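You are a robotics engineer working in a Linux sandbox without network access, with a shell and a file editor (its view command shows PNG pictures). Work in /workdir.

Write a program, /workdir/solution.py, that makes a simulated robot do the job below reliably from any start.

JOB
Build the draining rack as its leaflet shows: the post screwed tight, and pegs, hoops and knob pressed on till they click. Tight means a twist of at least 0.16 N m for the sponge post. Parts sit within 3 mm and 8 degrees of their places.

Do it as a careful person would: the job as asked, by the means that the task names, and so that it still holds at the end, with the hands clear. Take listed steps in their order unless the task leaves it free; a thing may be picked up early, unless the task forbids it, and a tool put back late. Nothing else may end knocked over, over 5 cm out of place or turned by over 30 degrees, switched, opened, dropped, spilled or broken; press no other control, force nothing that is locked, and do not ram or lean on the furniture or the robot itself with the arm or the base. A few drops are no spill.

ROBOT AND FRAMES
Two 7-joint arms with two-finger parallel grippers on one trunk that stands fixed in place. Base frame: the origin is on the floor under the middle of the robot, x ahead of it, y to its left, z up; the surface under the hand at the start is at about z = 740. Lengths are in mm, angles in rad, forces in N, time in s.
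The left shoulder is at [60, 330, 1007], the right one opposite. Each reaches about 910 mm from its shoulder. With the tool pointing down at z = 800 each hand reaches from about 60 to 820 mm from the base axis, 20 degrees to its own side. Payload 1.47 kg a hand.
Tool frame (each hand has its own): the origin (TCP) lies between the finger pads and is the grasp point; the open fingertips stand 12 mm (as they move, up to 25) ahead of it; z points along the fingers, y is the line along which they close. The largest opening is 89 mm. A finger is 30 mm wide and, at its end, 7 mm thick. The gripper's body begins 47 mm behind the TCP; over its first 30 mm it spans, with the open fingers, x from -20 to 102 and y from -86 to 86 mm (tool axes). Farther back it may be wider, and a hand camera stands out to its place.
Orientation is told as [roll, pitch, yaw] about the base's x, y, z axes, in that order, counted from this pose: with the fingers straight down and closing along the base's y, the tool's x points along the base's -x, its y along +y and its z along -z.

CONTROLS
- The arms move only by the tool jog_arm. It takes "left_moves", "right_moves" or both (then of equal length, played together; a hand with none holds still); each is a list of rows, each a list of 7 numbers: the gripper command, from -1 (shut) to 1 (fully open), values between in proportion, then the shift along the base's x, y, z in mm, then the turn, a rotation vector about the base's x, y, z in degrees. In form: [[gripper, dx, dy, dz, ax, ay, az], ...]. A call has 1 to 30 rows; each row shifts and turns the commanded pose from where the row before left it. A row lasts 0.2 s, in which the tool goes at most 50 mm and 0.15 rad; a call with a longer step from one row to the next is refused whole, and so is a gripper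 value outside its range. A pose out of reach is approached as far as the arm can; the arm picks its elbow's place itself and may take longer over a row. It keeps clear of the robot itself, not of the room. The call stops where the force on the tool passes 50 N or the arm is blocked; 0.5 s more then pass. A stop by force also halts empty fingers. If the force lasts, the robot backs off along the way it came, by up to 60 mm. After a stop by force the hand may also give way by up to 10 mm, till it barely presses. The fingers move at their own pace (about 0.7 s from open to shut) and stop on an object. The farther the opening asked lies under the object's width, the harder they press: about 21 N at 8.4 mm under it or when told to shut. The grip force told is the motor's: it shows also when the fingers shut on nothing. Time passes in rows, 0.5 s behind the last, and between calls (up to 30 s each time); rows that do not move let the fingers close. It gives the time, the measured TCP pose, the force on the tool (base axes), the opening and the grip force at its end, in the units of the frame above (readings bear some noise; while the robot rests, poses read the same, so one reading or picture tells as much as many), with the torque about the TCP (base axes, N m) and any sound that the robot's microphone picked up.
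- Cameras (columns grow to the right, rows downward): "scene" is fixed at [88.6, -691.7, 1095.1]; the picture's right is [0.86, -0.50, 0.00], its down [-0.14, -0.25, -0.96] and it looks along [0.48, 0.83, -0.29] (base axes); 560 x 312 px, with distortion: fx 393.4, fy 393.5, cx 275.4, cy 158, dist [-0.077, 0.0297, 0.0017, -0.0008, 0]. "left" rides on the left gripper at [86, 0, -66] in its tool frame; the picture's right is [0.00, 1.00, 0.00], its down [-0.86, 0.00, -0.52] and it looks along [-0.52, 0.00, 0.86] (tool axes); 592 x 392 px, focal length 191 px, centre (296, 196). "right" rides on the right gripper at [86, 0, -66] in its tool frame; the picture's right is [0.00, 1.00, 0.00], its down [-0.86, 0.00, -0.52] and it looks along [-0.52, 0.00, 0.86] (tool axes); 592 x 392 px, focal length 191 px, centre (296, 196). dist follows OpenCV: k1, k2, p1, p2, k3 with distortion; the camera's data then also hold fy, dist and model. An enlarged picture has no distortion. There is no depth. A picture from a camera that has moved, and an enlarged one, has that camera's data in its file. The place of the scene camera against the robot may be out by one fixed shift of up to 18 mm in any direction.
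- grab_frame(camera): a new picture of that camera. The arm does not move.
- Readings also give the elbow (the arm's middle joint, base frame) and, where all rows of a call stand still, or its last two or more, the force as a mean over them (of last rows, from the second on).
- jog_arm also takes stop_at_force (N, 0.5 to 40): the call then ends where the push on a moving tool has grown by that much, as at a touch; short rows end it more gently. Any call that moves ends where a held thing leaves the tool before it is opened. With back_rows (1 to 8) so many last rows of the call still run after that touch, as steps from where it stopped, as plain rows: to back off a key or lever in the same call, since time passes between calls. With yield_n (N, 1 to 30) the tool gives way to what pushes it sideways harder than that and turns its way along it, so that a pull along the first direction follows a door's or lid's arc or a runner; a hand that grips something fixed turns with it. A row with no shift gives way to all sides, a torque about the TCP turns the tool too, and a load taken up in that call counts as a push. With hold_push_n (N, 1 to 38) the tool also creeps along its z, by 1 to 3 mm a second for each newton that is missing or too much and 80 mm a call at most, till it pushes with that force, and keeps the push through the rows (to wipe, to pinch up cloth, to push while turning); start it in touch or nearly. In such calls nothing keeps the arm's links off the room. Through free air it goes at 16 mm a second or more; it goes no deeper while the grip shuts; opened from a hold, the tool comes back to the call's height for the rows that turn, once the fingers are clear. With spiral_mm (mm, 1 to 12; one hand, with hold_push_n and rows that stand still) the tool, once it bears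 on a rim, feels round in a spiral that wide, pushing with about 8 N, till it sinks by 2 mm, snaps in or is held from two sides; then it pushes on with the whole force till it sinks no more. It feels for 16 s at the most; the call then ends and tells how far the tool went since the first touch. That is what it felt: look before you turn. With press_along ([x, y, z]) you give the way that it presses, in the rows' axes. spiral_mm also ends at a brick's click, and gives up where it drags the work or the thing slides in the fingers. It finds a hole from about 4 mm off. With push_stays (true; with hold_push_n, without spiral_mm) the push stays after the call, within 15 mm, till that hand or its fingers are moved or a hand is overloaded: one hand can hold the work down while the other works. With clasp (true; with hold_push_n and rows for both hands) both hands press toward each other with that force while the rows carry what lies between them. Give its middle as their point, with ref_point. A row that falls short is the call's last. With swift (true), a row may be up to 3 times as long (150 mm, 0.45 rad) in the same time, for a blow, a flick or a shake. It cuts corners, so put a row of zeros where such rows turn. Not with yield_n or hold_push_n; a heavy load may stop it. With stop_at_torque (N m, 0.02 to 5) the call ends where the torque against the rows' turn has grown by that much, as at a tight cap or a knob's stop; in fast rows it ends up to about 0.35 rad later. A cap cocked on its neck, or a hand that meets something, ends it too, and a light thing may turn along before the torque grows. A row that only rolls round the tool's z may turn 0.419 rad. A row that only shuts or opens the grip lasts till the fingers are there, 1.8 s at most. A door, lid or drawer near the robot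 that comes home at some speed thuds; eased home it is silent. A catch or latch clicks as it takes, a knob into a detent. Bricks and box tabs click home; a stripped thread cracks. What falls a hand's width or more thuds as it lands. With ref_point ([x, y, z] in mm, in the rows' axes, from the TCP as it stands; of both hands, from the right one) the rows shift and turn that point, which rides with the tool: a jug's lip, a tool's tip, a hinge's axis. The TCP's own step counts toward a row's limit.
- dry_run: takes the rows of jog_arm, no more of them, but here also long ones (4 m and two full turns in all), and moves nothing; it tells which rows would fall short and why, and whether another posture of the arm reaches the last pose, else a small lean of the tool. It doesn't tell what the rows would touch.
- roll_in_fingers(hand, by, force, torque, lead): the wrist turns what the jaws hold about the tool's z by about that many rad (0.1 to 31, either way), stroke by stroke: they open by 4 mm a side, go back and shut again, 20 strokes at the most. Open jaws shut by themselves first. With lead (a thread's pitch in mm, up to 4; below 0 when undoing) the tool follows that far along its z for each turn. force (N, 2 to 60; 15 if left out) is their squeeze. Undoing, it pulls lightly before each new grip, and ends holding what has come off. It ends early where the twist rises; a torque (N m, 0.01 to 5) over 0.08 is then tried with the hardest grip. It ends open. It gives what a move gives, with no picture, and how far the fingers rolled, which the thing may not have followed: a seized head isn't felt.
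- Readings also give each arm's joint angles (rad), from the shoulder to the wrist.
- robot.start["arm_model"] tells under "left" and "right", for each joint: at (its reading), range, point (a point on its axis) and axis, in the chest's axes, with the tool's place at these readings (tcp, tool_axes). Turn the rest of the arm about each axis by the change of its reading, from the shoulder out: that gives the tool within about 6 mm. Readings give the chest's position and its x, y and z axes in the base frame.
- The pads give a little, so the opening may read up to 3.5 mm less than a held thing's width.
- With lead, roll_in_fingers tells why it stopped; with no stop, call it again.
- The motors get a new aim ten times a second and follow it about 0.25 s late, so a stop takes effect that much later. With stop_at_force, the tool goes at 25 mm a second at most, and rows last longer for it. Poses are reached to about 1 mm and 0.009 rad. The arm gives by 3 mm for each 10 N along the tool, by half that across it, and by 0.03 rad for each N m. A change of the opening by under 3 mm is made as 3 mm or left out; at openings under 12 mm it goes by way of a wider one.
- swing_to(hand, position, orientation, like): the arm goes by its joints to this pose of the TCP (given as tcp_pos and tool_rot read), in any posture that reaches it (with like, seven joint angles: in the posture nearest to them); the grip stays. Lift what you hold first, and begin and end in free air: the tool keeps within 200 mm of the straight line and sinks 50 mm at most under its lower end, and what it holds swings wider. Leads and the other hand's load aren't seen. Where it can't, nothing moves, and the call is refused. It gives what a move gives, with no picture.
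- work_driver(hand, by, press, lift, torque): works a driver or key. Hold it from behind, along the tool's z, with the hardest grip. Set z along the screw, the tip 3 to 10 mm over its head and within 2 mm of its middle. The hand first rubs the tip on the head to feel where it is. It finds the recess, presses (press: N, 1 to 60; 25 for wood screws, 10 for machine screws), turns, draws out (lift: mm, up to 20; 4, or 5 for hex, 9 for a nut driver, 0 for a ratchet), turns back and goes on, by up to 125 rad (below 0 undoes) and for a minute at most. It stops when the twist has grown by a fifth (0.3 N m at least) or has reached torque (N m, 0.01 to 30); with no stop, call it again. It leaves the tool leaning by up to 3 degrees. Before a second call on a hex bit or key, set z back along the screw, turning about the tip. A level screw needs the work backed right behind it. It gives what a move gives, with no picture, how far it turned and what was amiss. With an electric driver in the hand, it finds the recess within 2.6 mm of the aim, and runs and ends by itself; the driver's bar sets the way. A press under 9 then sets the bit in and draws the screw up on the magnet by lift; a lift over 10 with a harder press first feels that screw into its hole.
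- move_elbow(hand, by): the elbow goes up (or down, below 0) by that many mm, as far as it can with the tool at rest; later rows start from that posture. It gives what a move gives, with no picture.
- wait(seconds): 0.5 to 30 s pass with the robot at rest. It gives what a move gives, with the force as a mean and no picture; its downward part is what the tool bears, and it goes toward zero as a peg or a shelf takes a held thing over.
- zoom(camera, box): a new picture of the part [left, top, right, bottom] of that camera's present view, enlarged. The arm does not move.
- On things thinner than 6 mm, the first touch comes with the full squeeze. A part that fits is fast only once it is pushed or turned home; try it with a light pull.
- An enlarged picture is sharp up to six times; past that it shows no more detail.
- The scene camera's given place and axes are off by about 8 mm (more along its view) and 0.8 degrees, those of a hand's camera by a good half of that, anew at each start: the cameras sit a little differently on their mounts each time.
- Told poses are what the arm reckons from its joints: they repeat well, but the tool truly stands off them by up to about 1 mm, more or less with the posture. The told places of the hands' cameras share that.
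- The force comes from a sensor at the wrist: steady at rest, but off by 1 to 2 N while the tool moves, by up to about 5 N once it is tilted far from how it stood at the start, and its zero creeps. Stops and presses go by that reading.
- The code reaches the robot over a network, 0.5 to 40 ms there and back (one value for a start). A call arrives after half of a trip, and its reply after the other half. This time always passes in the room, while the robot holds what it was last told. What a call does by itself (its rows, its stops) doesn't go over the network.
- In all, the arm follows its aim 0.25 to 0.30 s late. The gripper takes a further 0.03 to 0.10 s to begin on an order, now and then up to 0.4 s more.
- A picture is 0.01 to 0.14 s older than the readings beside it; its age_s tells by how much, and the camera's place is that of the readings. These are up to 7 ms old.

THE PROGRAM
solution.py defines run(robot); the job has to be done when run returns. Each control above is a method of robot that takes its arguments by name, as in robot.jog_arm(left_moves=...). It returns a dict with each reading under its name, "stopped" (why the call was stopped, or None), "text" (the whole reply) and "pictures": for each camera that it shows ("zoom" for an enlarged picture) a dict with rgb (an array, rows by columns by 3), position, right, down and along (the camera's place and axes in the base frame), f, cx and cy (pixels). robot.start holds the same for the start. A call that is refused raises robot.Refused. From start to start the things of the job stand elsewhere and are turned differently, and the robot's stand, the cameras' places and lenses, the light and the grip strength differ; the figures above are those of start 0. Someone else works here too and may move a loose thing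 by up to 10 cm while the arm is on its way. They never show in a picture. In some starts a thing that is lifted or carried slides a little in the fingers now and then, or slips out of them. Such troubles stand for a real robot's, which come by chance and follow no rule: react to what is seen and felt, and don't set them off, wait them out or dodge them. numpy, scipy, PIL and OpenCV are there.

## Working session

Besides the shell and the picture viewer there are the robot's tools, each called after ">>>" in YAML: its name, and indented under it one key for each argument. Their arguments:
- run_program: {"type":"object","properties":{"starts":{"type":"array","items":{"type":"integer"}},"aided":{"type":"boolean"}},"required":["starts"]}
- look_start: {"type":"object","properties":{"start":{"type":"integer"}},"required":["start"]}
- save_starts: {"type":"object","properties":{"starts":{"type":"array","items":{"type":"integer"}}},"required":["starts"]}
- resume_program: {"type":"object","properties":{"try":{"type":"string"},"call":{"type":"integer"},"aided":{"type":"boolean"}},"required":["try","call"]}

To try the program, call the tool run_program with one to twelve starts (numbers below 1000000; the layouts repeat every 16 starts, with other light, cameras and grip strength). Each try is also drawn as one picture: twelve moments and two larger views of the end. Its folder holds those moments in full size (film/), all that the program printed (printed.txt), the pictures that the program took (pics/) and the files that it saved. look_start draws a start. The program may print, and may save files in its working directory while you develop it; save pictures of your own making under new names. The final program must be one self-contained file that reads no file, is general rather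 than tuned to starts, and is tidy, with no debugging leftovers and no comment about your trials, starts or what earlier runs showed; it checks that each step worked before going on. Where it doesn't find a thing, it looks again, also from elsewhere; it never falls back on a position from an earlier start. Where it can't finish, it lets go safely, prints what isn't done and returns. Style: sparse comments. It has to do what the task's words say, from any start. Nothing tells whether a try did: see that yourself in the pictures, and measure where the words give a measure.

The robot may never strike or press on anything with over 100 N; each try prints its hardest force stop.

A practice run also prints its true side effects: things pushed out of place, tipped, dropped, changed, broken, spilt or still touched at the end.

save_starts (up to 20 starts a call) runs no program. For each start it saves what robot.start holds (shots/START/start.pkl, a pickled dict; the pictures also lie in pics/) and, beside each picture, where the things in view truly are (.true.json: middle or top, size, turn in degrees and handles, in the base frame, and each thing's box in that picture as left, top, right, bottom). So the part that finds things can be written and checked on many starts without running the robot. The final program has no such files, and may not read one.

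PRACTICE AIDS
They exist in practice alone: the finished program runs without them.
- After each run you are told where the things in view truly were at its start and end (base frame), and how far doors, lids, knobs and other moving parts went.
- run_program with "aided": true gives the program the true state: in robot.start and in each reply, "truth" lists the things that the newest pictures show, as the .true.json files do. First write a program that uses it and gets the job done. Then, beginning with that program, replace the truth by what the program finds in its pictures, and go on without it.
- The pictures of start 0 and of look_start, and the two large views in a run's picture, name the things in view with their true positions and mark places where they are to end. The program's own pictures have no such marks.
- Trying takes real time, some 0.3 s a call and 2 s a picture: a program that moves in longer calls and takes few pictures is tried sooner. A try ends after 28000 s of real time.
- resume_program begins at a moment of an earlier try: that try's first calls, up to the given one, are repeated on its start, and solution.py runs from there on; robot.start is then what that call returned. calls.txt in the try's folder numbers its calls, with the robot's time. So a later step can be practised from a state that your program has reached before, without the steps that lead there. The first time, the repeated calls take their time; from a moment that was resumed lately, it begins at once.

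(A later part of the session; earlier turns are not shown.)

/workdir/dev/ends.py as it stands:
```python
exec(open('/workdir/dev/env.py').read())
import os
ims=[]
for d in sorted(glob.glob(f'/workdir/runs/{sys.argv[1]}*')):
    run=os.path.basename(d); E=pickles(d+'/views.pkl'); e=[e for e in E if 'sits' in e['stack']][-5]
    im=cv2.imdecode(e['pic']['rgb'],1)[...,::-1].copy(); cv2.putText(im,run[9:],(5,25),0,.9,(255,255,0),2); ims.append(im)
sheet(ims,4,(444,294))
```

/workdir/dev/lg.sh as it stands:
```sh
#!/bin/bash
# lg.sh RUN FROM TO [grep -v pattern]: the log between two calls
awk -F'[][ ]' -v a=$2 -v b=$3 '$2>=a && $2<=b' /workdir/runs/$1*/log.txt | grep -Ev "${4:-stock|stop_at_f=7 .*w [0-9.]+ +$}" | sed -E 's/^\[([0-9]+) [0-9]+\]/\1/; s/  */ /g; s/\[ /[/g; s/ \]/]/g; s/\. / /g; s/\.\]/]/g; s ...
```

>>> run_program:
  starts: [112,113,114,115,116,117,118,119,120,121,122,123]

```text
start 112: the program ran to its end; ended at 971 s after 994 calls; force stops 0; side effects: none; picture: runs/043_start112/film.png
truly, at the start (base frame, mm): draining rack base middle [637.0, 6.0, 752.0], turned -92.0 degrees; peg tip middle [421.0, 197.0, 750.0], turned 54.0 degrees; peg tip middle [519.0, 69.0, 750.0], turned -105.0 degrees; peg tip middle [498.0, 203.0, 750.0], turned -26.0 degrees; peg tip middle [523.0, 363.0, 750.0], turned -176.0 degrees; cutlery beaker middle [660.0, -231.0, 780.0], turned -94.0 degrees; cutlery divider middle [514.0, -248.0, 788.0], turned -19.0 degrees; sponge dish middle [572.0, -330.0, 747.0], turned 80.0 degrees; brush hanger middle [501.0, -29.0, 747.0], turned -171.0 degrees; plate hoop middle [552.0, 277.0, 779.0], turned -119.0 degrees; plate hoop middle [675.0, 321.0, 779.0], turned -112.0 degrees; plate hoop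 middle [674.0, 258.0, 779.0], turned -106.0 degrees; plate hoop middle [632.0, 200.0, 779.0], turned -84.0 degrees; cup peg middle [833.0, 269.0, 750.0], turned 43.0 degrees; cup peg middle [427.0, 68.0, 750.0], turned -108.0 degrees; cup peg middle [412.0, 286.0, 750.0], turned -177.0 degrees
truly, at the end (base frame, mm): draining rack base middle [637.0, 5.0, 752.0], turned -93.0 degrees; peg tip middle [698.0, 118.0, 833.0], turned 36.0 degrees; peg tip middle [694.0, 26.0, 833.0], turned -50.0 degrees; peg tip middle [696.0, 72.0, 833.0], turned -28.0 degrees; peg tip middle [692.0, -20.0, 833.0], turned 47.0 degrees; cutlery beaker middle [595.0, -89.0, 792.0], turned -96.0 degrees; cutlery divider middle [595.0, -89.0, 804.0], turned -3.0 degrees; sponge dish middle [682.0, -93.0, 810.0], turned -13.0 degrees; brush hanger middle [683.0, -94.0, 851.0], turned -154.0 degrees; plate hoop middle [616.0, 122.0, 791.0], turned -93.0 degrees; plate hoop middle [612.0, 20.0, 791.0], turned -92.0 degrees; plate hoop middle [613.0, 54.0, 791.0], turned -93.0 degrees; plate hoop middle [615.0, 88.0, 791.0], turned -93.0 degrees; cup peg middle [692.0, -20.0, 793.0], turned -73.0 degrees; cup peg middle [698.0, 118.0, 793.0], turned -155.0 degrees; cup peg middle [696.0, 72.0, 793.0], turned -42.0 degrees
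[992] The rack is built.
wall 1712 sim 971

start 113: the program ran to its end; ended at 910 s after 913 calls; force stops 0; side effects: none; picture: runs/043_start113/film.png
truly, at the start (base frame, mm): draining rack base middle [637.0, -20.0, 752.0], turned -91.0 degrees; peg tip middle [451.0, 313.0, 750.0], turned -16.0 degrees; peg tip middle [410.0, 347.0, 750.0], turned 73.0 degrees; peg tip middle [512.0, 212.0, 750.0], turned -100.0 degrees; peg tip middle [561.0, 153.0, 750.0], turned -41.0 degrees; cutlery beaker middle [505.0, -222.0, 780.0], turned 59.0 degrees; cutlery divider middle [734.0, -273.0, 788.0], turned 74.0 degrees; sponge dish middle [406.0, -268.0, 747.0], turned 86.0 degrees; brush hanger middle [440.0, 36.0, 747.0], turned 83.0 degrees; plate hoop middle [587.0, 361.0, 779.0], turned -104.0 degrees; plate hoop middle [662.0, 282.0, 779.0], turned -84.0 degrees; plate hoop middle [643.0, 232.0, 779.0], turned -91.0 degrees; plate hoop middle [674.0, 162.0, 779.0], turned -104.0 degrees; cup peg middle [768.0, 284.0, 750.0], turned -68.0 degrees; cup peg middle [463.0, 196.0, 750.0], turned -139.0 degrees; cup peg middle [381.0, 250.0, 750.0], turned -141.0 degrees
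truly, at the end (base frame, mm): draining rack base middle [638.0, -21.0, 752.0], turned -92.0 degrees; peg tip middle [696.0, 46.0, 833.0], turned -17.0 degrees; peg tip middle [694.0, 1.0, 833.0], turned 176.0 degrees; peg tip middle [697.0, 93.0, 833.0], turned 139.0 degrees; peg tip middle [693.0, -45.0, 833.0], turned 167.0 degrees; cutlery beaker middle [597.0, -116.0, 792.0], turned 57.0 degrees; cutlery divider middle [597.0, -117.0, 804.0], turned 88.0 degrees; sponge dish middle [684.0, -119.0, 810.0], turned 85.0 degrees; brush hanger middle [685.0, -119.0, 851.0], turned 87.0 degrees; plate hoop middle [612.0, -7.0, 791.0], turned -91.0 degrees; plate hoop middle [613.0, 27.0, 791.0], turned -92.0 degrees; plate hoop middle [614.0, 61.0, 791.0], turned -92.0 degrees; plate hoop middle [615.0, 95.0, 791.0], turned -92.0 degrees; cup peg middle [693.0, -45.0, 793.0], turned -178.0 degrees; cup peg middle [697.0, 93.0, 793.0], turned -155.0 degrees; cup peg middle [696.0, 47.0, 793.0], turned -178.0 degrees
[911] The rack is built.
wall 1553 sim 910

start 114: the program ran to its end; ended at 851 s after 889 calls; force stops 0; side effects: none; picture: runs/043_start114/film.png
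truly, at the start (base frame, mm): draining rack base middle [687.0, -112.0, 752.0], turned -87.0 degrees; peg tip middle [548.0, 149.0, 750.0], turned -41.0 degrees; peg tip middle [645.0, 131.0, 750.0], turned 73.0 degrees; peg tip middle [484.0, 94.0, 750.0], turned 40.0 degrees; peg tip middle [591.0, 191.0, 750.0], turned 1.0 degrees; cutlery beaker middle [686.0, -332.0, 780.0], turned -86.0 degrees; cutlery divider middle [819.0, -404.0, 788.0], turned 55.0 degrees; sponge dish middle [560.0, -329.0, 747.0], turned 162.0 degrees; brush hanger middle [473.0, -316.0, 747.0], turned 72.0 degrees; plate hoop middle [785.0, 256.0, 779.0], turned -78.0 degrees; plate hoop middle [689.0, 191.0, 779.0], turned -82.0 degrees; plate hoop middle [735.0, 131.0, 779.0], turned -80.0 degrees; plate hoop middle [647.0, 64.0, 779.0], turned -84.0 degrees; cup peg middle [449.0, 264.0, 750.0], turned 178.0 degrees; cup peg middle [526.0, 5.0, 750.0], turned 176.0 degrees; cup peg middle [534.0, -141.0, 750.0], turned -100.0 degrees
truly, at the end (base frame, mm): draining rack base middle [687.0, -112.0, 752.0], turned -87.0 degrees; peg tip middle [738.0, 6.0, 833.0], turned -37.0 degrees; peg tip middle [744.0, -131.0, 833.0], turned 60.0 degrees; peg tip middle [740.0, -40.0, 833.0], turned 41.0 degrees; peg tip middle [743.0, -85.0, 833.0], turned -26.0 degrees; cutlery beaker middle [654.0, -210.0, 792.0], turned -67.0 degrees; cutlery divider middle [654.0, -209.0, 804.0], turned 94.0 degrees; sponge dish middle [742.0, -205.0, 810.0], turned 135.0 degrees; brush hanger middle [741.0, -205.0, 851.0], turned 93.0 degrees; plate hoop middle [660.0, -99.0, 791.0], turned -87.0 degrees; plate hoop middle [657.0, -31.0, 791.0], turned -87.0 degrees; plate hoop middle [658.0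, -65.0, 791.0], turned -87.0 degrees; plate hoop middle [655.0, 3.0, 791.0], turned -87.0 degrees; cup peg middle [739.0, -39.0, 793.0], turned -152.0 degrees; cup peg middle [737.0, 7.0, 793.0], turned -137.0 degrees; cup peg middle [742.0, -85.0, 793.0], turned -136.0 degrees
[886] The rack is built.
wall 1470 sim 852

start 115: the program ran to its end; ended at 915 s after 946 calls; force stops 0; side effects: none; picture: runs/043_start115/film.png
truly, at the start (base frame, mm): draining rack base middle [639.0, -87.0, 752.0], turned -89.0 degrees; peg tip middle [531.0, 336.0, 750.0], turned -18.0 degrees; peg tip middle [466.0, -118.0, 750.0], turned 68.0 degrees; peg tip middle [501.0, 247.0, 750.0], turned 106.0 degrees; peg tip middle [501.0, -270.0, 750.0], turned -9.0 degrees; cutlery beaker middle [424.0, -238.0, 780.0], turned -23.0 degrees; cutlery divider middle [796.0, -395.0, 788.0], turned -55.0 degrees; sponge dish middle [391.0, -366.0, 747.0], turned -144.0 degrees; brush hanger middle [476.0, -50.0, 747.0], turned 45.0 degrees; plate hoop middle [692.0, 247.0, 779.0], turned -92.0 degrees; plate hoop middle [691.0, 194.0, 779.0], turned -86.0 degrees; plate hoop middle [598.0, 136.0, 779.0], turned -103.0 degrees; plate hoop middle [662.0, 83.0, 779.0], turned -92.0 degrees; cup peg middle [426.0, 98.0, 750.0], turned -76.0 degrees; cup peg middle [582.0, 210.0, 750.0], turned -87.0 degrees; cup peg middle [368.0, -16.0, 750.0], turned 99.0 degrees
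truly, at the end (base frame, mm): draining rack base middle [639.0, -87.0, 752.0], turned -89.0 degrees; peg tip middle [696.0, -109.0, 833.0], turned 27.0 degrees; peg tip middle [694.0, 29.0, 833.0], turned 57.0 degrees; peg tip middle [695.0, -17.0, 833.0], turned 110.0 degrees; peg tip middle [696.0, -62.0, 833.0], turned -127.0 degrees; cutlery beaker middle [603.0, -183.0, 792.0], turned 52.0 degrees; cutlery divider middle [603.0, -183.0, 804.0], turned -88.0 degrees; sponge dish middle [691.0, -182.0, 810.0], turned -98.0 degrees; brush hanger middle [691.0, -183.0, 851.0], turned 31.0 degrees; plate hoop middle [613.0, -73.0, 791.0], turned -89.0 degrees; plate hoop middle [612.0, 29.0, 791.0], turned -89.0 degrees; plate hoop middle [613.0, -5.0, 791.0], turned -90.0 degrees; plate hoop middle [613.0, -39.0, 791.0], turned -89.0 degrees; cup peg middle [695.0, -63.0, 793.0], turned -152.0 degrees; cup peg middle [696.0, -109.0, 793.0], turned -153.0 degrees; cup peg middle [695.0, -17.0, 793.0], turned -169.0 degrees
[943] The rack is built.
wall 1584 sim 915

start 116: the program ran to its end; ended at 973 s after 1012 calls; force stops 0; side effects: none; picture: runs/043_start116/film.png
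truly, at the start (base frame, mm): draining rack base middle [663.0, 52.0, 752.0], turned -91.0 degrees; peg tip middle [476.0, 333.0, 750.0], turned -84.0 degrees; peg tip middle [490.0, 295.0, 750.0], turned -85.0 degrees; peg tip middle [537.0, 182.0, 750.0], turned -70.0 degrees; peg tip middle [540.0, 126.0, 750.0], turned 163.0 degrees; cutlery beaker middle [587.0, -174.0, 780.0], turned -17.0 degrees; cutlery divider middle [824.0, -227.0, 788.0], turned 155.0 degrees; sponge dish middle [477.0, 35.0, 747.0], turned -127.0 degrees; brush hanger middle [500.0, -116.0, 747.0], turned 91.0 degrees; plate hoop middle [725.0, 369.0, 779.0], turned -94.0 degrees; plate hoop middle [703.0, 327.0, 779.0], turned -91.0 degrees; plate hoop middle [587.0, 229.0, 779.0], turned -84.0 degrees; plate hoop middle [709.0, 262.0, 779.0], turned -89.0 degrees; cup peg middle [565.0, 318.0, 750.0], turned -19.0 degrees; cup peg middle [548.0, 397.0, 750.0], turned 140.0 degrees; cup peg middle [453.0, 164.0, 750.0], turned -98.0 degrees
truly, at the end (base frame, mm): draining rack base middle [642.0, 37.0, 752.0], turned -95.0 degrees; peg tip middle [710.0, 146.0, 833.0], turned -149.0 degrees; peg tip middle [701.0, 55.0, 833.0], turned -88.0 degrees; peg tip middle [705.0, 100.0, 833.0], turned -180.0 degrees; peg tip middle [696.0, 10.0, 832.0], turned -42.0 degrees; cutlery beaker middle [596.0, -55.0, 792.0], turned -23.0 degrees; cutlery divider middle [596.0, -54.0, 804.0], turned 174.0 degrees; sponge dish middle [683.0, -63.0, 810.0], turned -116.0 degrees; brush hanger middle [683.0, -64.0, 851.0], turned 85.0 degrees; plate hoop middle [618.0, 53.0, 791.0], turned -95.0 degrees; plate hoop middle [624.0, 121.0, 791.0], turned -95.0 degrees; plate hoop middle [621.0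, 87.0, 791.0], turned -95.0 degrees; plate hoop middle [627.0, 155.0, 791.0], turned -95.0 degrees; cup peg middle [705.0, 101.0, 793.0], turned -146.0 degrees; cup peg middle [696.0, 9.0, 793.0], turned -168.0 degrees; cup peg middle [710.0, 147.0, 793.0], turned -158.0 degrees
[1010] The rack is built.
wall 1746 sim 973

start 117: the program ran to its end; ended at 859 s after 870 calls; force stops 0; side effects: none; picture: runs/043_start117/film.png
truly, at the start (base frame, mm): draining rack base middle [577.0, -150.0, 752.0], turned -90.0 degrees; peg tip middle [786.0, 126.0, 750.0], turned 107.0 degrees; peg tip middle [564.0, 158.0, 750.0], turned -16.0 degrees; peg tip middle [488.0, -393.0, 750.0], turned -6.0 degrees; peg tip middle [484.0, 50.0, 750.0], turned 179.0 degrees; cutlery beaker middle [748.0, -450.0, 780.0], turned -60.0 degrees; cutlery divider middle [409.0, -407.0, 788.0], turned 89.0 degrees; sponge dish middle [593.0, -383.0, 747.0], turned 60.0 degrees; brush hanger middle [369.0, -269.0, 747.0], turned 82.0 degrees; plate hoop middle [605.0, 203.0, 779.0], turned -88.0 degrees; plate hoop middle [646.0, 144.0, 779.0], turned -75.0 degrees; plate hoop middle [626.0, 87.0, 779.0], turned -78.0 degrees; plate hoop middle [621.0, 21.0, 779.0], turned -92.0 degrees; cup peg middle [389.0, 25.0, 750.0], turned -117.0 degrees; cup peg middle [408.0, 148.0, 750.0], turned -166.0 degrees; cup peg middle [412.0, -182.0, 750.0], turned -174.0 degrees
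truly, at the end (base frame, mm): draining rack base middle [578.0, -150.0, 752.0], turned -90.0 degrees; peg tip middle [634.0, -171.0, 832.0], turned 91.0 degrees; peg tip middle [634.0, -126.0, 833.0], turned 29.0 degrees; peg tip middle [634.0, -80.0, 833.0], turned 16.0 degrees; peg tip middle [633.0, -33.0, 833.0], turned 179.0 degrees; cutlery beaker middle [540.0, -246.0, 792.0], turned -135.0 degrees; cutlery divider middle [541.0, -246.0, 804.0], turned -179.0 degrees; sponge dish middle [628.0, -245.0, 810.0], turned 60.0 degrees; brush hanger middle [628.0, -245.0, 851.0], turned 90.0 degrees; plate hoop middle [551.0, -102.0, 791.0], turned -90.0 degrees; plate hoop middle [551.0, -34.0, 791.0], turned -90.0 degrees; plate hoop middle [551.0, -68.0, 791.0], turned -90.0 degrees; plate hoop middle [552.0, -136.0, 791.0], turned -90.0 degrees; cup peg middle [633.0, -33.0, 793.0], turned -138.0 degrees; cup peg middle [634.0, -80.0, 793.0], turned -138.0 degrees; cup peg middle [634.0, -125.0, 793.0], turned -160.0 degrees
[868] The rack is built.
wall 1530 sim 859

start 118: the program ran to its end; ended at 1031 s after 1028 calls; force stops 0; side effects: none; picture: runs/043_start118/film.png
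truly, at the start (base frame, mm): draining rack base middle [634.0, -36.0, 752.0], turned -89.0 degrees; peg tip middle [489.0, -112.0, 750.0], turned -97.0 degrees; peg tip middle [413.0, -70.0, 750.0], turned 79.0 degrees; peg tip middle [470.0, 245.0, 750.0], turned -149.0 degrees; peg tip middle [389.0, 162.0, 750.0], turned -105.0 degrees; cutlery beaker middle [636.0, -311.0, 780.0], turned -178.0 degrees; cutlery divider middle [418.0, -274.0, 788.0], turned 167.0 degrees; sponge dish middle [767.0, -302.0, 747.0], turned 26.0 degrees; brush hanger middle [497.0, -30.0, 747.0], turned 14.0 degrees; plate hoop middle [764.0, 252.0, 779.0], turned -108.0 degrees; plate hoop middle [625.0, 261.0, 779.0], turned -120.0 degrees; plate hoop middle [666.0, 184.0, 779.0], turned -86.0 degrees; plate hoop middle [640.0, 143.0, 779.0], turned -84.0 degrees; cup peg middle [517.0, 347.0, 750.0], turned 66.0 degrees; cup peg middle [474.0, 167.0, 750.0], turned -139.0 degrees; cup peg middle [469.0, 60.0, 750.0], turned 150.0 degrees
truly, at the end (base frame, mm): draining rack base middle [634.0, -36.0, 752.0], turned -89.0 degrees; peg tip middle [688.0, 81.0, 833.0], turned -81.0 degrees; peg tip middle [689.0, 35.0, 833.0], turned 49.0 degrees; peg tip middle [691.0, -57.0, 833.0], turned 27.0 degrees; peg tip middle [691.0, -12.0, 833.0], turned -44.0 degrees; cutlery beaker middle [599.0, -133.0, 792.0], turned -161.0 degrees; cutlery divider middle [600.0, -132.0, 804.0], turned -179.0 degrees; sponge dish middle [686.0, -131.0, 810.0], turned 43.0 degrees; brush hanger middle [686.0, -130.0, 851.0], turned -29.0 degrees; plate hoop middle [607.0, 11.0, 791.0], turned -89.0 degrees; plate hoop middle [608.0, -23.0, 791.0], turned 92.0 degrees; plate hoop middle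 [606.0, 45.0, 791.0], turned -89.0 degrees; plate hoop middle [605.0, 79.0, 791.0], turned -89.0 degrees; cup peg middle [691.0, -57.0, 793.0], turned 170.0 degrees; cup peg middle [688.0, 81.0, 793.0], turned -94.0 degrees; cup peg middle [690.0, -11.0, 793.0], turned -173.0 degrees
[1026] The rack is built.
wall 1803 sim 1031

start 119: the program ran to its end; ended at 867 s after 897 calls; force stops 0; side effects: none; picture: runs/043_start119/film.png
truly, at the start (base frame, mm): draining rack base middle [727.0, -100.0, 752.0], turned -90.0 degrees; peg tip middle [477.0, 59.0, 750.0], turned -177.0 degrees; peg tip middle [538.0, -144.0, 750.0], turned 0.0 degrees; peg tip middle [499.0, -238.0, 750.0], turned 108.0 degrees; peg tip middle [662.0, 88.0, 750.0], turned 152.0 degrees; cutlery beaker middle [709.0, -405.0, 780.0], turned 32.0 degrees; cutlery divider middle [805.0, -390.0, 788.0], turned 133.0 degrees; sponge dish middle [581.0, -276.0, 747.0], turned -56.0 degrees; brush hanger middle [497.0, 6.0, 747.0], turned 7.0 degrees; plate hoop middle [723.0, 244.0, 779.0], turned -56.0 degrees; plate hoop middle [763.0, 182.0, 779.0], turned -89.0 degrees; plate hoop middle [716.0, 133.0, 779.0], turned -90.0 degrees; plate hoop middle [758.0, 75.0, 779.0], turned -97.0 degrees; cup peg middle [538.0, 85.0, 750.0], turned 165.0 degrees; cup peg middle [609.0, 168.0, 750.0], turned -22.0 degrees; cup peg middle [514.0, 313.0, 750.0], turned -169.0 degrees
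truly, at the end (base frame, mm): draining rack base middle [694.0, -114.0, 752.0], turned -101.0 degrees; peg tip middle [753.0, -101.0, 833.0], turned -172.0 degrees; peg tip middle [762.0, -56.0, 833.0], turned 4.0 degrees; peg tip middle [770.0, -11.0, 833.0], turned 98.0 degrees; peg tip middle [745.0, -146.0, 833.0], turned 112.0 degrees; cutlery beaker middle [639.0, -201.0, 792.0], turned 36.0 degrees; cutlery divider middle [639.0, -201.0, 804.0], turned 169.0 degrees; sponge dish middle [726.0, -218.0, 810.0], turned -7.0 degrees; brush hanger middle [726.0, -218.0, 851.0], turned 18.0 degrees; plate hoop middle [671.0, -96.0, 791.0], turned -101.0 degrees; plate hoop middle [684.0, -29.0, 791.0], turned -101.0 degrees; plate hoop middle [690.0, 5.0, 791.0], turned -101.0 degrees; plate hoop middle [677.0, -62.0, 791.0], turned -101.0 degrees; cup peg middle [762.0, -56.0, 793.0], turned -165.0 degrees; cup peg middle [745.0, -146.0, 793.0], turned -179.0 degrees; cup peg middle [771.0, -11.0, 793.0], turned -172.0 degrees
[895] The rack is built.
wall 1511 sim 867

start 120: the program ran to its end; ended at 1041 s after 981 calls; force stops 0; side effects: none; picture: runs/043_start120/film.png
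truly, at the start (base frame, mm): draining rack base middle [655.0, -48.0, 752.0], turned 93.0 degrees; peg tip middle [544.0, 214.0, 750.0], turned -69.0 degrees; peg tip middle [573.0, 340.0, 750.0], turned 94.0 degrees; peg tip middle [434.0, -275.0, 750.0], turned 84.0 degrees; peg tip middle [470.0, 244.0, 750.0], turned -152.0 degrees; cutlery beaker middle [586.0, -255.0, 780.0], turned -112.0 degrees; cutlery divider middle [834.0, -347.0, 788.0], turned 78.0 degrees; sponge dish middle [487.0, -176.0, 747.0], turned -86.0 degrees; brush hanger middle [494.0, -31.0, 747.0], turned 104.0 degrees; plate hoop middle [781.0, 290.0, 779.0], turned -112.0 degrees; plate hoop middle [651.0, 269.0, 779.0], turned -63.0 degrees; plate hoop middle [594.0, 142.0, 779.0], turned -84.0 degrees; plate hoop middle [706.0, 179.0, 779.0], turned -99.0 degrees; cup peg middle [483.0, 166.0, 750.0], turned 150.0 degrees; cup peg middle [822.0, 209.0, 750.0], turned 12.0 degrees; cup peg middle [480.0, 59.0, 750.0], turned -126.0 degrees
truly, at the end (base frame, mm): draining rack base middle [654.0, -46.0, 752.0], turned 92.0 degrees; peg tip middle [599.0, -72.0, 833.0], turned -67.0 degrees; peg tip middle [598.0, -27.0, 833.0], turned 82.0 degrees; peg tip middle [603.0, -163.0, 833.0], turned 122.0 degrees; peg tip middle [601.0, -118.0, 833.0], turned -166.0 degrees; cutlery beaker middle [689.0, 52.0, 792.0], turned -110.0 degrees; cutlery divider middle [689.0, 52.0, 804.0], turned 92.0 degrees; sponge dish middle [601.0, 49.0, 810.0], turned -84.0 degrees; brush hanger middle [600.0, 48.0, 851.0], turned 152.0 degrees; plate hoop middle [684.0, -161.0, 791.0], turned -88.0 degrees; plate hoop middle [680.0, -59.0, 791.0], turned -88.0 degrees; plate hoop middle [683.0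, -127.0, 791.0], turned -88.0 degrees; plate hoop middle [682.0, -93.0, 791.0], turned -88.0 degrees; cup peg middle [601.0, -118.0, 793.0], turned 156.0 degrees; cup peg middle [597.0, -26.0, 793.0], turned 155.0 degrees; cup peg middle [602.0, -164.0, 793.0], turned 134.0 degrees
[979] The rack is built.
wall 1815 sim 1041

start 121: the program ran to its end; ended at 865 s after 890 calls; force stops 0; side effects: none; picture: runs/043_start121/film.png
truly, at the start (base frame, mm): draining rack base middle [591.0, -95.0, 752.0], turned -88.0 degrees; peg tip middle [740.0, 175.0, 750.0], turned 18.0 degrees; peg tip middle [457.0, 27.0, 750.0], turned -116.0 degrees; peg tip middle [462.0, -177.0, 750.0], turned -170.0 degrees; peg tip middle [468.0, -25.0, 750.0], turned 146.0 degrees; cutlery beaker middle [451.0, -304.0, 780.0], turned 161.0 degrees; cutlery divider middle [386.0, -191.0, 788.0], turned -165.0 degrees; sponge dish middle [508.0, -416.0, 747.0], turned -30.0 degrees; brush hanger middle [357.0, -325.0, 747.0], turned 75.0 degrees; plate hoop middle [560.0, 260.0, 779.0], turned -76.0 degrees; plate hoop middle [610.0, 191.0, 779.0], turned -67.0 degrees; plate hoop middle [500.0, 117.0, 779.0], turned -95.0 degrees; plate hoop middle [631.0, 114.0, 779.0], turned -111.0 degrees; cup peg middle [385.0, 343.0, 750.0], turned -178.0 degrees; cup peg middle [343.0, 126.0, 750.0], turned -135.0 degrees; cup peg middle [364.0, 41.0, 750.0], turned -150.0 degrees
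truly, at the end (base frame, mm): draining rack base middle [590.0, -95.0, 752.0], turned -89.0 degrees; peg tip middle [647.0, -115.0, 833.0], turned 36.0 degrees; peg tip middle [644.0, 22.0, 833.0], turned -117.0 degrees; peg tip middle [647.0, -70.0, 833.0], turned 115.0 degrees; peg tip middle [645.0, -24.0, 832.0], turned 47.0 degrees; cutlery beaker middle [555.0, -193.0, 792.0], turned 177.0 degrees; cutlery divider middle [554.0, -192.0, 804.0], turned -178.0 degrees; sponge dish middle [642.0, -190.0, 810.0], turned -134.0 degrees; brush hanger middle [642.0, -190.0, 851.0], turned 92.0 degrees; plate hoop middle [564.0, -82.0, 791.0], turned -88.0 degrees; plate hoop middle [562.0, 20.0, 791.0], turned -89.0 degrees; plate hoop middle [563.0, -14.0, 791.0], turned -89.0 degrees; plate hoop middle [563.0, -48.0, 791.0], turned -88.0 degrees; cup peg middle [647.0, -116.0, 793.0], turned -92.0 degrees; cup peg middle [645.0, -24.0, 793.0], turned -123.0 degrees; cup peg middle [644.0, 22.0, 793.0], turned 170.0 degrees
[888] The rack is built.
wall 1551 sim 865

start 122: the program ran to its end; ended at 1026 s after 1029 calls; force stops 0; side effects: none; picture: runs/043_start122/film.png
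truly, at the start (base frame, mm): draining rack base middle [677.0, 50.0, 752.0], turned -90.0 degrees; peg tip middle [614.0, 335.0, 750.0], turned -92.0 degrees; peg tip middle [495.0, 179.0, 750.0], turned -105.0 degrees; peg tip middle [485.0, 320.0, 750.0], turned -54.0 degrees; peg tip middle [509.0, -93.0, 750.0], turned -46.0 degrees; cutlery beaker middle [718.0, -244.0, 780.0], turned -140.0 degrees; cutlery divider middle [814.0, -228.0, 788.0], turned -78.0 degrees; sponge dish middle [476.0, 18.0, 747.0], turned 75.0 degrees; brush hanger middle [731.0, -145.0, 747.0], turned -98.0 degrees; plate hoop middle [740.0, 388.0, 779.0], turned -95.0 degrees; plate hoop middle [790.0, 328.0, 779.0], turned -101.0 degrees; plate hoop middle [662.0, 282.0, 779.0], turned -95.0 degrees; plate hoop middle [607.0, 228.0, 779.0], turned -78.0 degrees; cup peg middle [519.0, 422.0, 750.0], turned -169.0 degrees; cup peg middle [499.0, 244.0, 750.0], turned -147.0 degrees; cup peg middle [508.0, 128.0, 750.0], turned -132.0 degrees
truly, at the end (base frame, mm): draining rack base middle [645.0, 27.0, 752.0], turned -97.0 degrees; peg tip middle [698.0, -2.0, 833.0], turned -69.0 degrees; peg tip middle [709.0, 89.0, 833.0], turned -145.0 degrees; peg tip middle [704.0, 44.0, 833.0], turned -15.0 degrees; peg tip middle [715.0, 135.0, 833.0], turned -53.0 degrees; cutlery beaker middle [596.0, -63.0, 792.0], turned -87.0 degrees; sponge dish middle [684.0, -75.0, 810.0], turned 113.0 degrees; brush hanger middle [683.0, -74.0, 851.0], turned -97.0 degrees; plate hoop middle [621.0, 44.0, 791.0], turned -97.0 degrees; plate hoop middle [625.0, 78.0, 791.0], turned -97.0 degrees; plate hoop middle [633.0, 145.0, 791.0], turned -97.0 degrees; plate hoop middle [629.0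, 111.0, 791.0], turned -97.0 degrees; cup peg middle [715.0, 135.0, 793.0], turned -116.0 degrees; cup peg middle [704.0, 44.0, 793.0], turned 176.0 degrees; cup peg middle [698.0, -2.0, 793.0], turned -95.0 degrees; cup peg middle [709.0, 89.0, 793.0], turned -170.0 degrees
[1027] The rack is built.
wall 1740 sim 1026

start 123: the program ran to its end; ended at 890 s after 901 calls; force stops 0; side effects: none; picture: runs/043_start123/film.png
truly, at the start (base frame, mm): draining rack base middle [677.0, 0.0, 752.0], turned -90.0 degrees; peg tip middle [452.0, 96.0, 750.0], turned -174.0 degrees; peg tip middle [519.0, 374.0, 750.0], turned 16.0 degrees; peg tip middle [451.0, -129.0, 750.0], turned 162.0 degrees; peg tip middle [520.0, 304.0, 750.0], turned 93.0 degrees; cutlery beaker middle [722.0, -204.0, 780.0], turned -166.0 degrees; cutlery divider middle [520.0, -303.0, 788.0], turned 50.0 degrees; sponge dish middle [592.0, -198.0, 747.0], turned -75.0 degrees; brush hanger middle [475.0, -221.0, 747.0], turned 22.0 degrees; plate hoop middle [709.0, 347.0, 779.0], turned -98.0 degrees; plate hoop middle [625.0, 286.0, 779.0], turned -85.0 degrees; plate hoop middle [796.0, 246.0, 779.0], turned -70.0 degrees; plate hoop middle [670.0, 226.0, 779.0], turned -91.0 degrees; cup peg middle [547.0, 212.0, 750.0], turned -172.0 degrees; cup peg middle [513.0, -50.0, 750.0], turned -76.0 degrees; cup peg middle [511.0, 109.0, 750.0], turned -145.0 degrees
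truly, at the end (base frame, mm): draining rack base middle [658.0, -12.0, 752.0], turned -95.0 degrees; peg tip middle [724.0, 98.0, 833.0], turned 166.0 degrees; peg tip middle [711.0, -39.0, 833.0], turned 41.0 degrees; peg tip middle [715.0, 7.0, 833.0], turned 159.0 degrees; peg tip middle [720.0, 53.0, 833.0], turned 103.0 degrees; cutlery beaker middle [612.0, -104.0, 792.0], turned -171.0 degrees; cutlery divider middle [613.0, -104.0, 804.0], turned 85.0 degrees; sponge dish middle [699.0, -112.0, 810.0], turned -110.0 degrees; brush hanger middle [699.0, -112.0, 851.0], turned 84.0 degrees; plate hoop middle [636.0, 38.0, 791.0], turned -95.0 degrees; plate hoop middle [639.0, 72.0, 791.0], turned -95.0 degrees; plate hoop middle [633.0, 4.0, 791.0], turned -95.0 degrees; plate hoop middle [643.0, 106.0, 791.0], turned -95.0 degrees; cup peg middle [720.0, 53.0, 793.0], turned -170.0 degrees; cup peg middle [712.0, -39.0, 793.0], turned -128.0 degrees; cup peg middle [716.0, 7.0, 793.0], turned -100.0 degrees
[899] The rack is built.
wall 1545 sim 890
```

```bash
cd /workdir && python3 dev/sm.py 043 | cut -c1-900; python3 dev/ends.py 043
```

```text
043_start112 survey | 0@31 l65+. | 1@74 r45- !_shifted_between_the_fingers l15+. | 2@154 l45-. | 3@199 l55-s> !slip F(827,284,14;-1) l65+ !slip F(754,304,14;-1) l55+s> r15+. | 4@340 r30+. | 5@374 r30+. | 6@409 r15+. | 7@443 l15+. | 8@479 l0+. | 9@524 l0+. POP@556 NOCLICK | 10@564 l0+. | 11@604 l0+. | 12@644 l45-> r0+. tighten | 13@773 r30+. | 14@823 r15+. | 15@865 r15+. | 16@907 r0+. | 17@941 r0+. | 4@976 | 5@980 | 6@984 | 7@988 !PRINT_The_rack_is_built.
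043_start113 survey | 0@31 l65+. | 1@73 r65+. T2.3 | 2@121 l125+> l45-. | 3@187 l90+> l65+. | 4@250 l15+. | 5@284 l15+.. | 6@331 l15+. | 7@366 l30+. | 8@401 l0+. | 9@440 l0+. | 10@480 l0+. | 11@520 l45+> l0+. | 12@583 r45-> r0+. tighten | 13@703 l45+. | 14@742 r0+. | 15@779 r15+. | 16@826 r0+. | 17@859 r15+. | 4@895 | 5@899 | 6@903 | 7@907 !PRINT_The_rack_is_built.
043_start114 survey | 0@32 l65+. | 1@77 l65+. | 2@121 r65+. | 3@169 l75+. | 4@216 l30+. | 5@255 l30+. | 6@290 l30+.. | 7@343 l45+. | 8@383 l15+. | 9@423 l15+. | 10@464 l15+. | 11@508 l15+. | 12@550 l45-> r45-> r0+. tighten | 13@674 r45+. | 14@717 r15+ r15+. | 15@757 r15+. | 16@801 r0+. | 17@835 r30+. | 4@870 | 5@874 | 6@878 | 7@882 !PRINT_The_rack_is_built.
043_start115 survey | 0@32 r45- !slip F(385,48,14;-1) r65+. | 1@111 r45- E* unwind. | 2@168 l65+. | 3@215 l110+> l65+. | 4@279 l15+. | 5@313 l15+. | 6@352 r15+. | 7@392 l30+. | 8@430 l0+. | 9@470 l0+. | 10@509 l0+. | 11@548 l45+> r0+. | 12@610 r45-s> r0+. tighten | 13@723 r15+. | 14@773 r0+. | 15@813 r0+. | 16@856 r0+. | 17@892 r15+. | 4@927 | 5@931 | 6@935 | 7@939 !PRINT_The_rack_is_built.
043_start116 survey | 0@31 l65+. T1.8 | 1@74 l65+. | 2@117 l65+. T2.4 | 3@160 l110+> l65+. | 4@223 l15+ !slip F(643,59,20;0)^ l126-> l15+. | 5@315 l15+. | 6@349 l15+.. | 7@398 l60+. | 8@432 l0+. | 9@475 l0+. | 10@515 l0+ !slip F(699,333,39;10) l0+. | 11@594 l0+. | 12@637 draw r45-> r0+. tighten | 13@786 r15+. | 14@836 r15+. | 15@878 r15+. | 16@923 r0+. | 17@957 r30+. | 4@994 | 5@998 | 6@1002 | 7@1006 !PRINT_The_rack_is_built.
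043_start117 survey | 0@32 l65+. | 1@75 l65+. | 2@118 l65+. | 3@163 r110+> r65+. | 4@227 r0+. | 5@261 r0+. | 6@299 r30+. | 7@333 l30-. | 8@372 l0+. | 9@411 l0+. | 10@452 l0+. | 11@492 l0+. | 12@532 r65+> r0+. tighten | 13@656 r15+. | 14@707 r30+. | 15@741 r0+. | 16@784 r15+. | 17@817 r15+. | 4@852 | 5@856 | 6@860 | 7@864 !PRINT_The_rack_is_built.
043_start118 survey | 0@32 r45-. | 1@76 r65+. | 2@119 l65+. T2.1 | 3@164 l135+> !slip F(434,53,14;-1) l45-. | 4@247 l15+. | 5@285 l15+. | 6@319 l15+ !slip F(622,9,19;0)^ l126-> l15+.. | 7@429 l60+. | 8@467 l0+. | 9@510 l0+. | 10@550 l0+ !slip F(470,62,10;-1) l30+. | 11@626 l60+> E unwind l0+. | 12@693 l65+s>* r0+. tighten | 13@815 r15-. | 14@863 r15+. | 15@898 r15+. | 16@941 r0+. | 17@974 r0+. | 4@1010 | 5@1014 | 6@1018 | 7@1022 !PRINT_The_rack_is_built.
043_start119 survey | 0@31 l65+. | 1@74 l65+. | 2@117 l45-. | 3@164 l110+> l65+. | 4@229 l30+. | 5@268 r30+. | 6@306 r30+. | 7@341 r30+. | 8@376 l15+. | 9@419 l15+. | 10@460 l15+. | 11@503 l30+. | 12@545 draw r45-s> r0+. tighten | 13@684 r15+. | 14@719 r15+ r15+. | 15@765 r15+. | 16@811 r0+. | 17@844 r30+. | 4@879 | 5@883 | 6@887 | 7@891 !PRINT_The_rack_is_built.
043_start120 survey | 0@32 r45-. | 1@73 l65+. | 2@119 r45-. | 3@165 C:hoop l15+> l135+> l65+. T1.8 | 4@254 r0+. | 5@292 r15+. | 6@326 r30+. | 7@360 l30+... | 8@426 r0+. | 9@473 r15+. | 10@515 l30+. | 11@558 l15+. | 12@599 r65+> r0+. tighten* | 13@779 r15+. | 14@815 r15+. | 15@849 r15+. | 16@889 r15+. | 17@923 r30+ r30+. | 4@963 | 5@967 | 6@971 | 7@975 !PRINT_The_rack_is_built.
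043_start121 survey | 0@32 r65+. | 1@75 l45-. | 2@122 l65+. T1.6 | 3@169 r45-. | 4@215 r15-. | 5@254 r0+. | 6@293 r0+.. | 7@340 l30-. | 8@377 l0+. | 9@417 l0+. | 10@455 l0+. | 11@495 l0+. | 12@536 r45->* r0+. tighten | 13@665 r15+. | 14@714 l30+. | 15@752 l30+. | 16@796 l15+. | 17@832 l15+ l15+. | 4@872 | 5@876 | 6@880 | 7@884 !PRINT_The_rack_is_built.
043_start122 survey | 0@32 l45-. | 1@75 l65+. NOCLICK press_all T1.6 press | 2@142 l65+. | 3@187 r65+ !slip F(773,30,37;4)/ C:None rI l65+. | 4@304 l15+ !noshut@315 F(420,125,9;10) l15+. | 5@380 l15+. | 6@418 l15+. | 7@457 l30+. | 8@496 l0+. NOCLICK press_all press | 9@558 l0+. | 10@598 l15+. | 11@639 l0+. | 12@679 draw r45-> r0+. tighten | 13@818 r15+. | 14@853 r15+ r15+. | 15@891 r15+. | 16@937 r0+. | 17@970 r30+ r30+. | 4@1009 | 5@1013 | 6@1019 | 7@1023 !PRINT_The_rack_is_built.
043_start123 survey | 0@31 l65+. T1.5 | 1@74 l65+. | 2@120 r45-. | 3@166 r65+. | 4@209 l15+. | 5@246 l15+. | 6@284 l30+. | 7@319 l30+. | 8@354 l0+. | 9@395 l0+. | 10@435 l0+. | 11@476 l15+. | 12@519 draw r65+s> r0+. tighten C:beaker !utlery_beaker_was_in_the_way tighten | 13@698 r15+. | 14@733 r15+. | 15@768 r15+. | 16@815 r0+. | 17@848 r0+. | 4@883 | 5@887 | 6@891 | 7@895 !PRINT_The_rack_is_built.
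```

View /tmp/m.png

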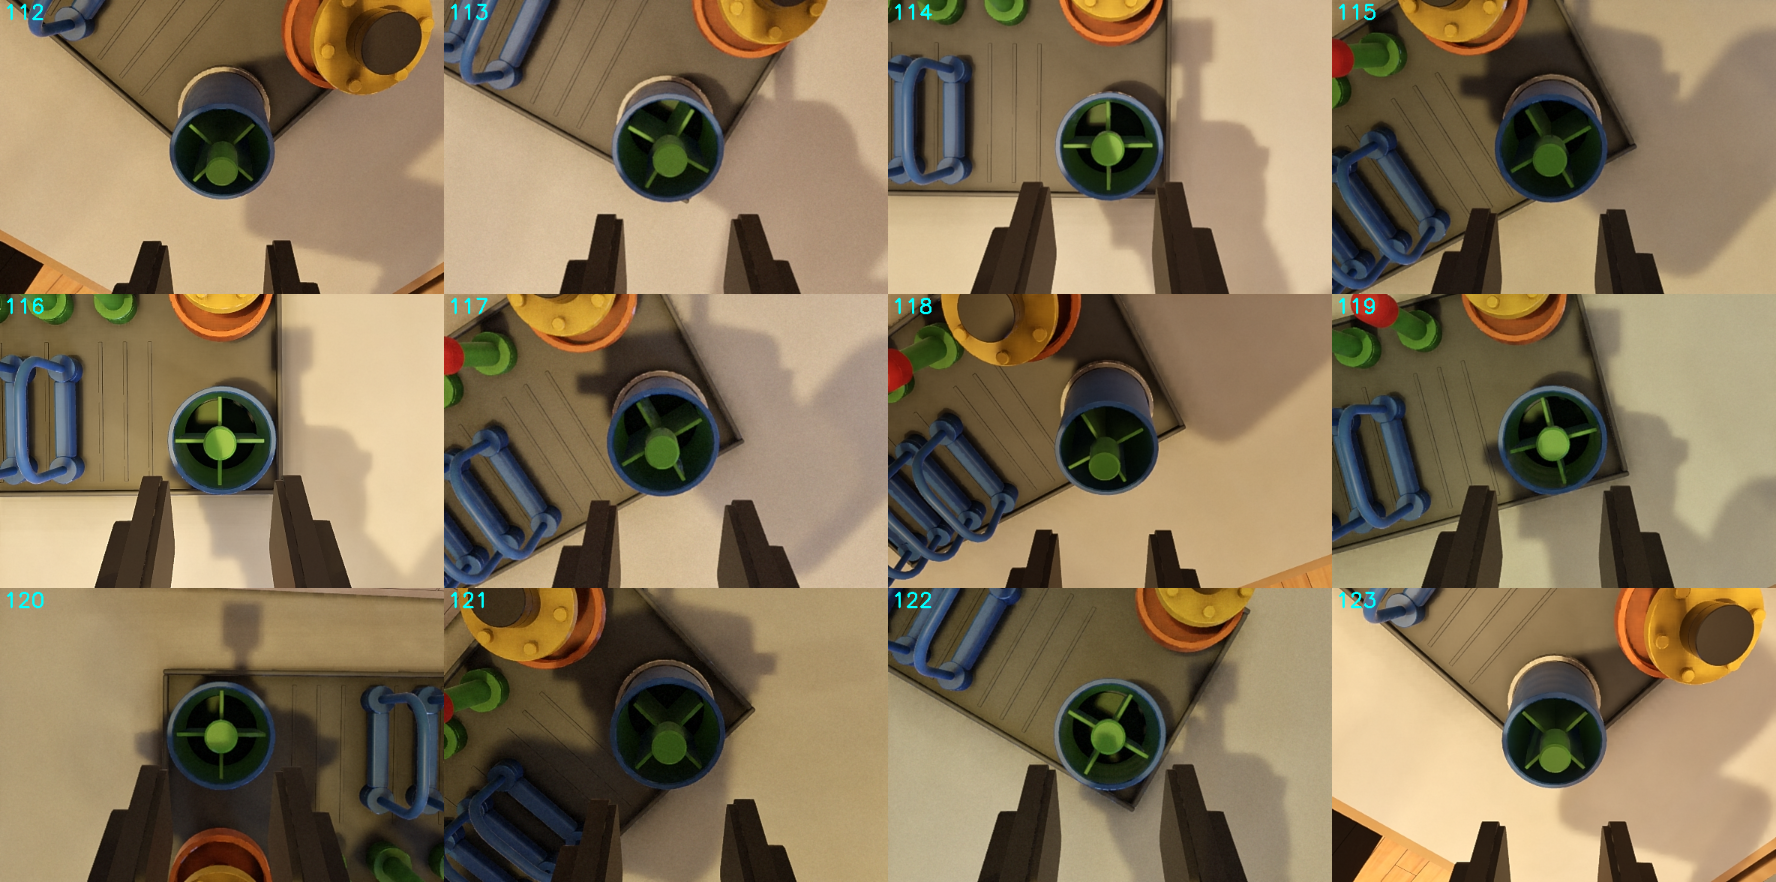

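```bash
cd /workdir && W=200 dev/lg.sh 043_start112 545 564; echo ------; W=200 dev/lg.sh 043_start122 100 142; echo -----; W=200 dev/lg.sh 043_start122 520 558
```

```text
546 l 9 f2.5 [604.6 88.6 843.6] F [0.4 0.2 0] w 6.0 row 9: TOUCH 
550 bear 8 [-0.3 -0.1 1.4 0.1 0.3] -> [0.1 -0.6 1.4 0.1 0.3] F [0.4 -0.1 1] due 0 
550 1.4:3(0.6) 1.4:8(1.6) 1.2:9(2.4) 1.4:1(0.4)
555 l 1 [604.7 88.6 842.3] F [-2.7 2.8 15.2] w 6.0 snap
556 l 2 [604.5 88.7 842.2] F [0 0.2 -0.3] w 6.0 pop
556 bear 26 [0.1 -0.6 1.4 0.1 0.3] -> [-0.3 -0.1 0 0 0.3] F [0 -0.2 0.2] due 0 
556 1.5:5(1.5) 1.5:8(2.2) 1.4:10(2.4) 1.3:14(3.3) 0.1:16(3.6) 0.0:0(0.2)
557 l 1 [604.5 88.7 842.1] F [0 0.1 -0.2] w 19.9 snap
557 grip 20 19.9 0.1 [604.5 88.7 842.1] [0 0.1 -0.2]
564 sight_rack q 0.82 n 1055 [0.2 -0.6 0.1 -0.1]
564 TILT q 0.88 [-0 -0 0] [-0.2 -0.2]
564 sits q 0.84 n 264 [-0.3 -0.1 0.1 0.2 -0.1]
564 STEP 10 plate hoop
564 MOVE plate hoop [673.8 257 778.7] left lean 0+ skew 0 cost 2.9 final
------
103 bear 8 [0.6 0 11.7 -0.4 0.2] -> [1.5 -0 7 -0.5 0.4] F [0.6 -0.2 0.9] due 0 
103 11.3:3(0.5) 10.4:5(1.1) 8.0:5(0.6) 7.4:8(1.6) 7.1:9(1.6) 7.0:1(0.6)
115 bear 26 [1.5 -0 7 -0.5 0.4] -> [3.8 0.5 5 -0.4 0.2] F [-0.6 -0.8 1.3] due 0 
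115 7.1:4(1.0) 7.0:7(2.2) 6.9:9(1.6) 6.5:11(0.3) 5.9:14(1.9) 5.9:17(1.9) 5.7:19(1.2) 5.4:21(1.9) 5.3:24(1.9) 5.0:26(0.4) 4.8:27(0.6) 5.0:1(1.0)
116 grip 27 27.5 0.1 [716.3 115.5 803] [0.1 0.5 0.1]
119 press_all
123 sight_rack q 0.57 n 210 [-0.2 0.3 -0.1 0]
123 TILT q 0.52 [0 -0 0.1] [1.6 0]
123 sits q 0.73 n 120 [1 0.1 0.6 0.1 0.7]
123 press
127 sight_rack q 0.75 n 347 [0 -0.1 0.1 -0]
129 l 8 f2.5 [739.8 121.7 866.1] F [0.8 -0.1 0.1] w 0.0 row 4: TOUCH 
135 l 1 [740.5 120.6 861.7] F [-2.9 0.7 21] w 0.0 snap
136 bear 34 [739.8 121.7 866.1] -> [740.3 121.6 861.9] F [-0.5 0.3 1] due 0 snap
136 66.4:3(0.6) 66.2:5(0.5) 66.1:8(0.8) 66.0:11(0.8) 65.5:12(0.5) 61.7:21(3.8) 61.9:1(0.6)
142 sight_rack q 0.82 n 427 [-0.1 0.3 -0.3 0]
142 TILT q 0.83 [0 -0 0] [-0.1 -0.8]
142 sits q 0.85 n 102 [-0.3 -0.3 0.3 0.5 0.1]
142 STEP 2 cup peg
142 MOVE cup peg [501.3 239.9 754] left lean 65+ skew 0 cost 3.6 final
-----
522 bear 8 [0.6 -0.2 2.6 -0.1 -0.1] -> [0.6 0.2 2.7 0.1 -0.4] F [0.1 0.2 1.3] due 0 
522 2.5:4(0.9) 2.6:8(1.9) 2.4:8(0.4) 2.7:1(0.2)
532 bear 26 [0.6 0.2 2.7 0.1 -0.4] -> [2.4 0.4 1.7 -0.2 -0.5] F [-0.3 0 2.4] due 0 
532 2.6:4(0.6) 2.4:8(1.8) 2.3:10(1.5) 1.5:14(1.3) 1.4:17(1.8) 1.5:19(2.5) 1.5:22(1.6) 1.5:25(3.9) 1.5:26(1.7) 1.7:2(0.3)
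533 grip 20 20.0 0.1 [663.3 165.3 841.7] [0.3 0.3 -0.8]
536 press_all
540 sight_rack q 0.68 n 780 [-0 0.3 0 -0]
540 TILT q 0.86 [-0 0 0.1] [-0.9 -0]
540 sits q 0.92 n 257 [-0.6 0.2 0.5 0.1 -0.3]
540 press
544 sight_rack q 0.71 n 675 [-0.2 -0.1 0.4 0.1]
546 l 8 f2.5 [651.9 165.9 855] F [0.7 0 -0.1] w 0.0 row 6: TOUCH 
551 l 1 [651.6 165.6 853] F [-2.8 0.8 14.5] w 0.0 snap
552 bear 34 [651.9 165.9 855] -> [651.5 165.7 853.4] F [0.9 -0.7 1.9] due 0 snap
552 54.7:3(0.3) 54.2:7(1.4) 54.1:10(1.5) 53.9:12(2.3) 53.0:15(3.3) 53.4:2(1.1)
558 sight_rack q 0.75 n 708 [0.2 0.2 -0.2 -0]
558 TILT q 0.93 [-0 -0 0.1] [-0.6 -0.1]
558 sits q 0.94 n 258 [-0.3 -0.1 0.3 -0 -0.1]
558 STEP 9 plate hoop
558 MOVE plate hoop [606.9 228.1 778.7] left lean 0+ skew 0 cost 2.9 final
```

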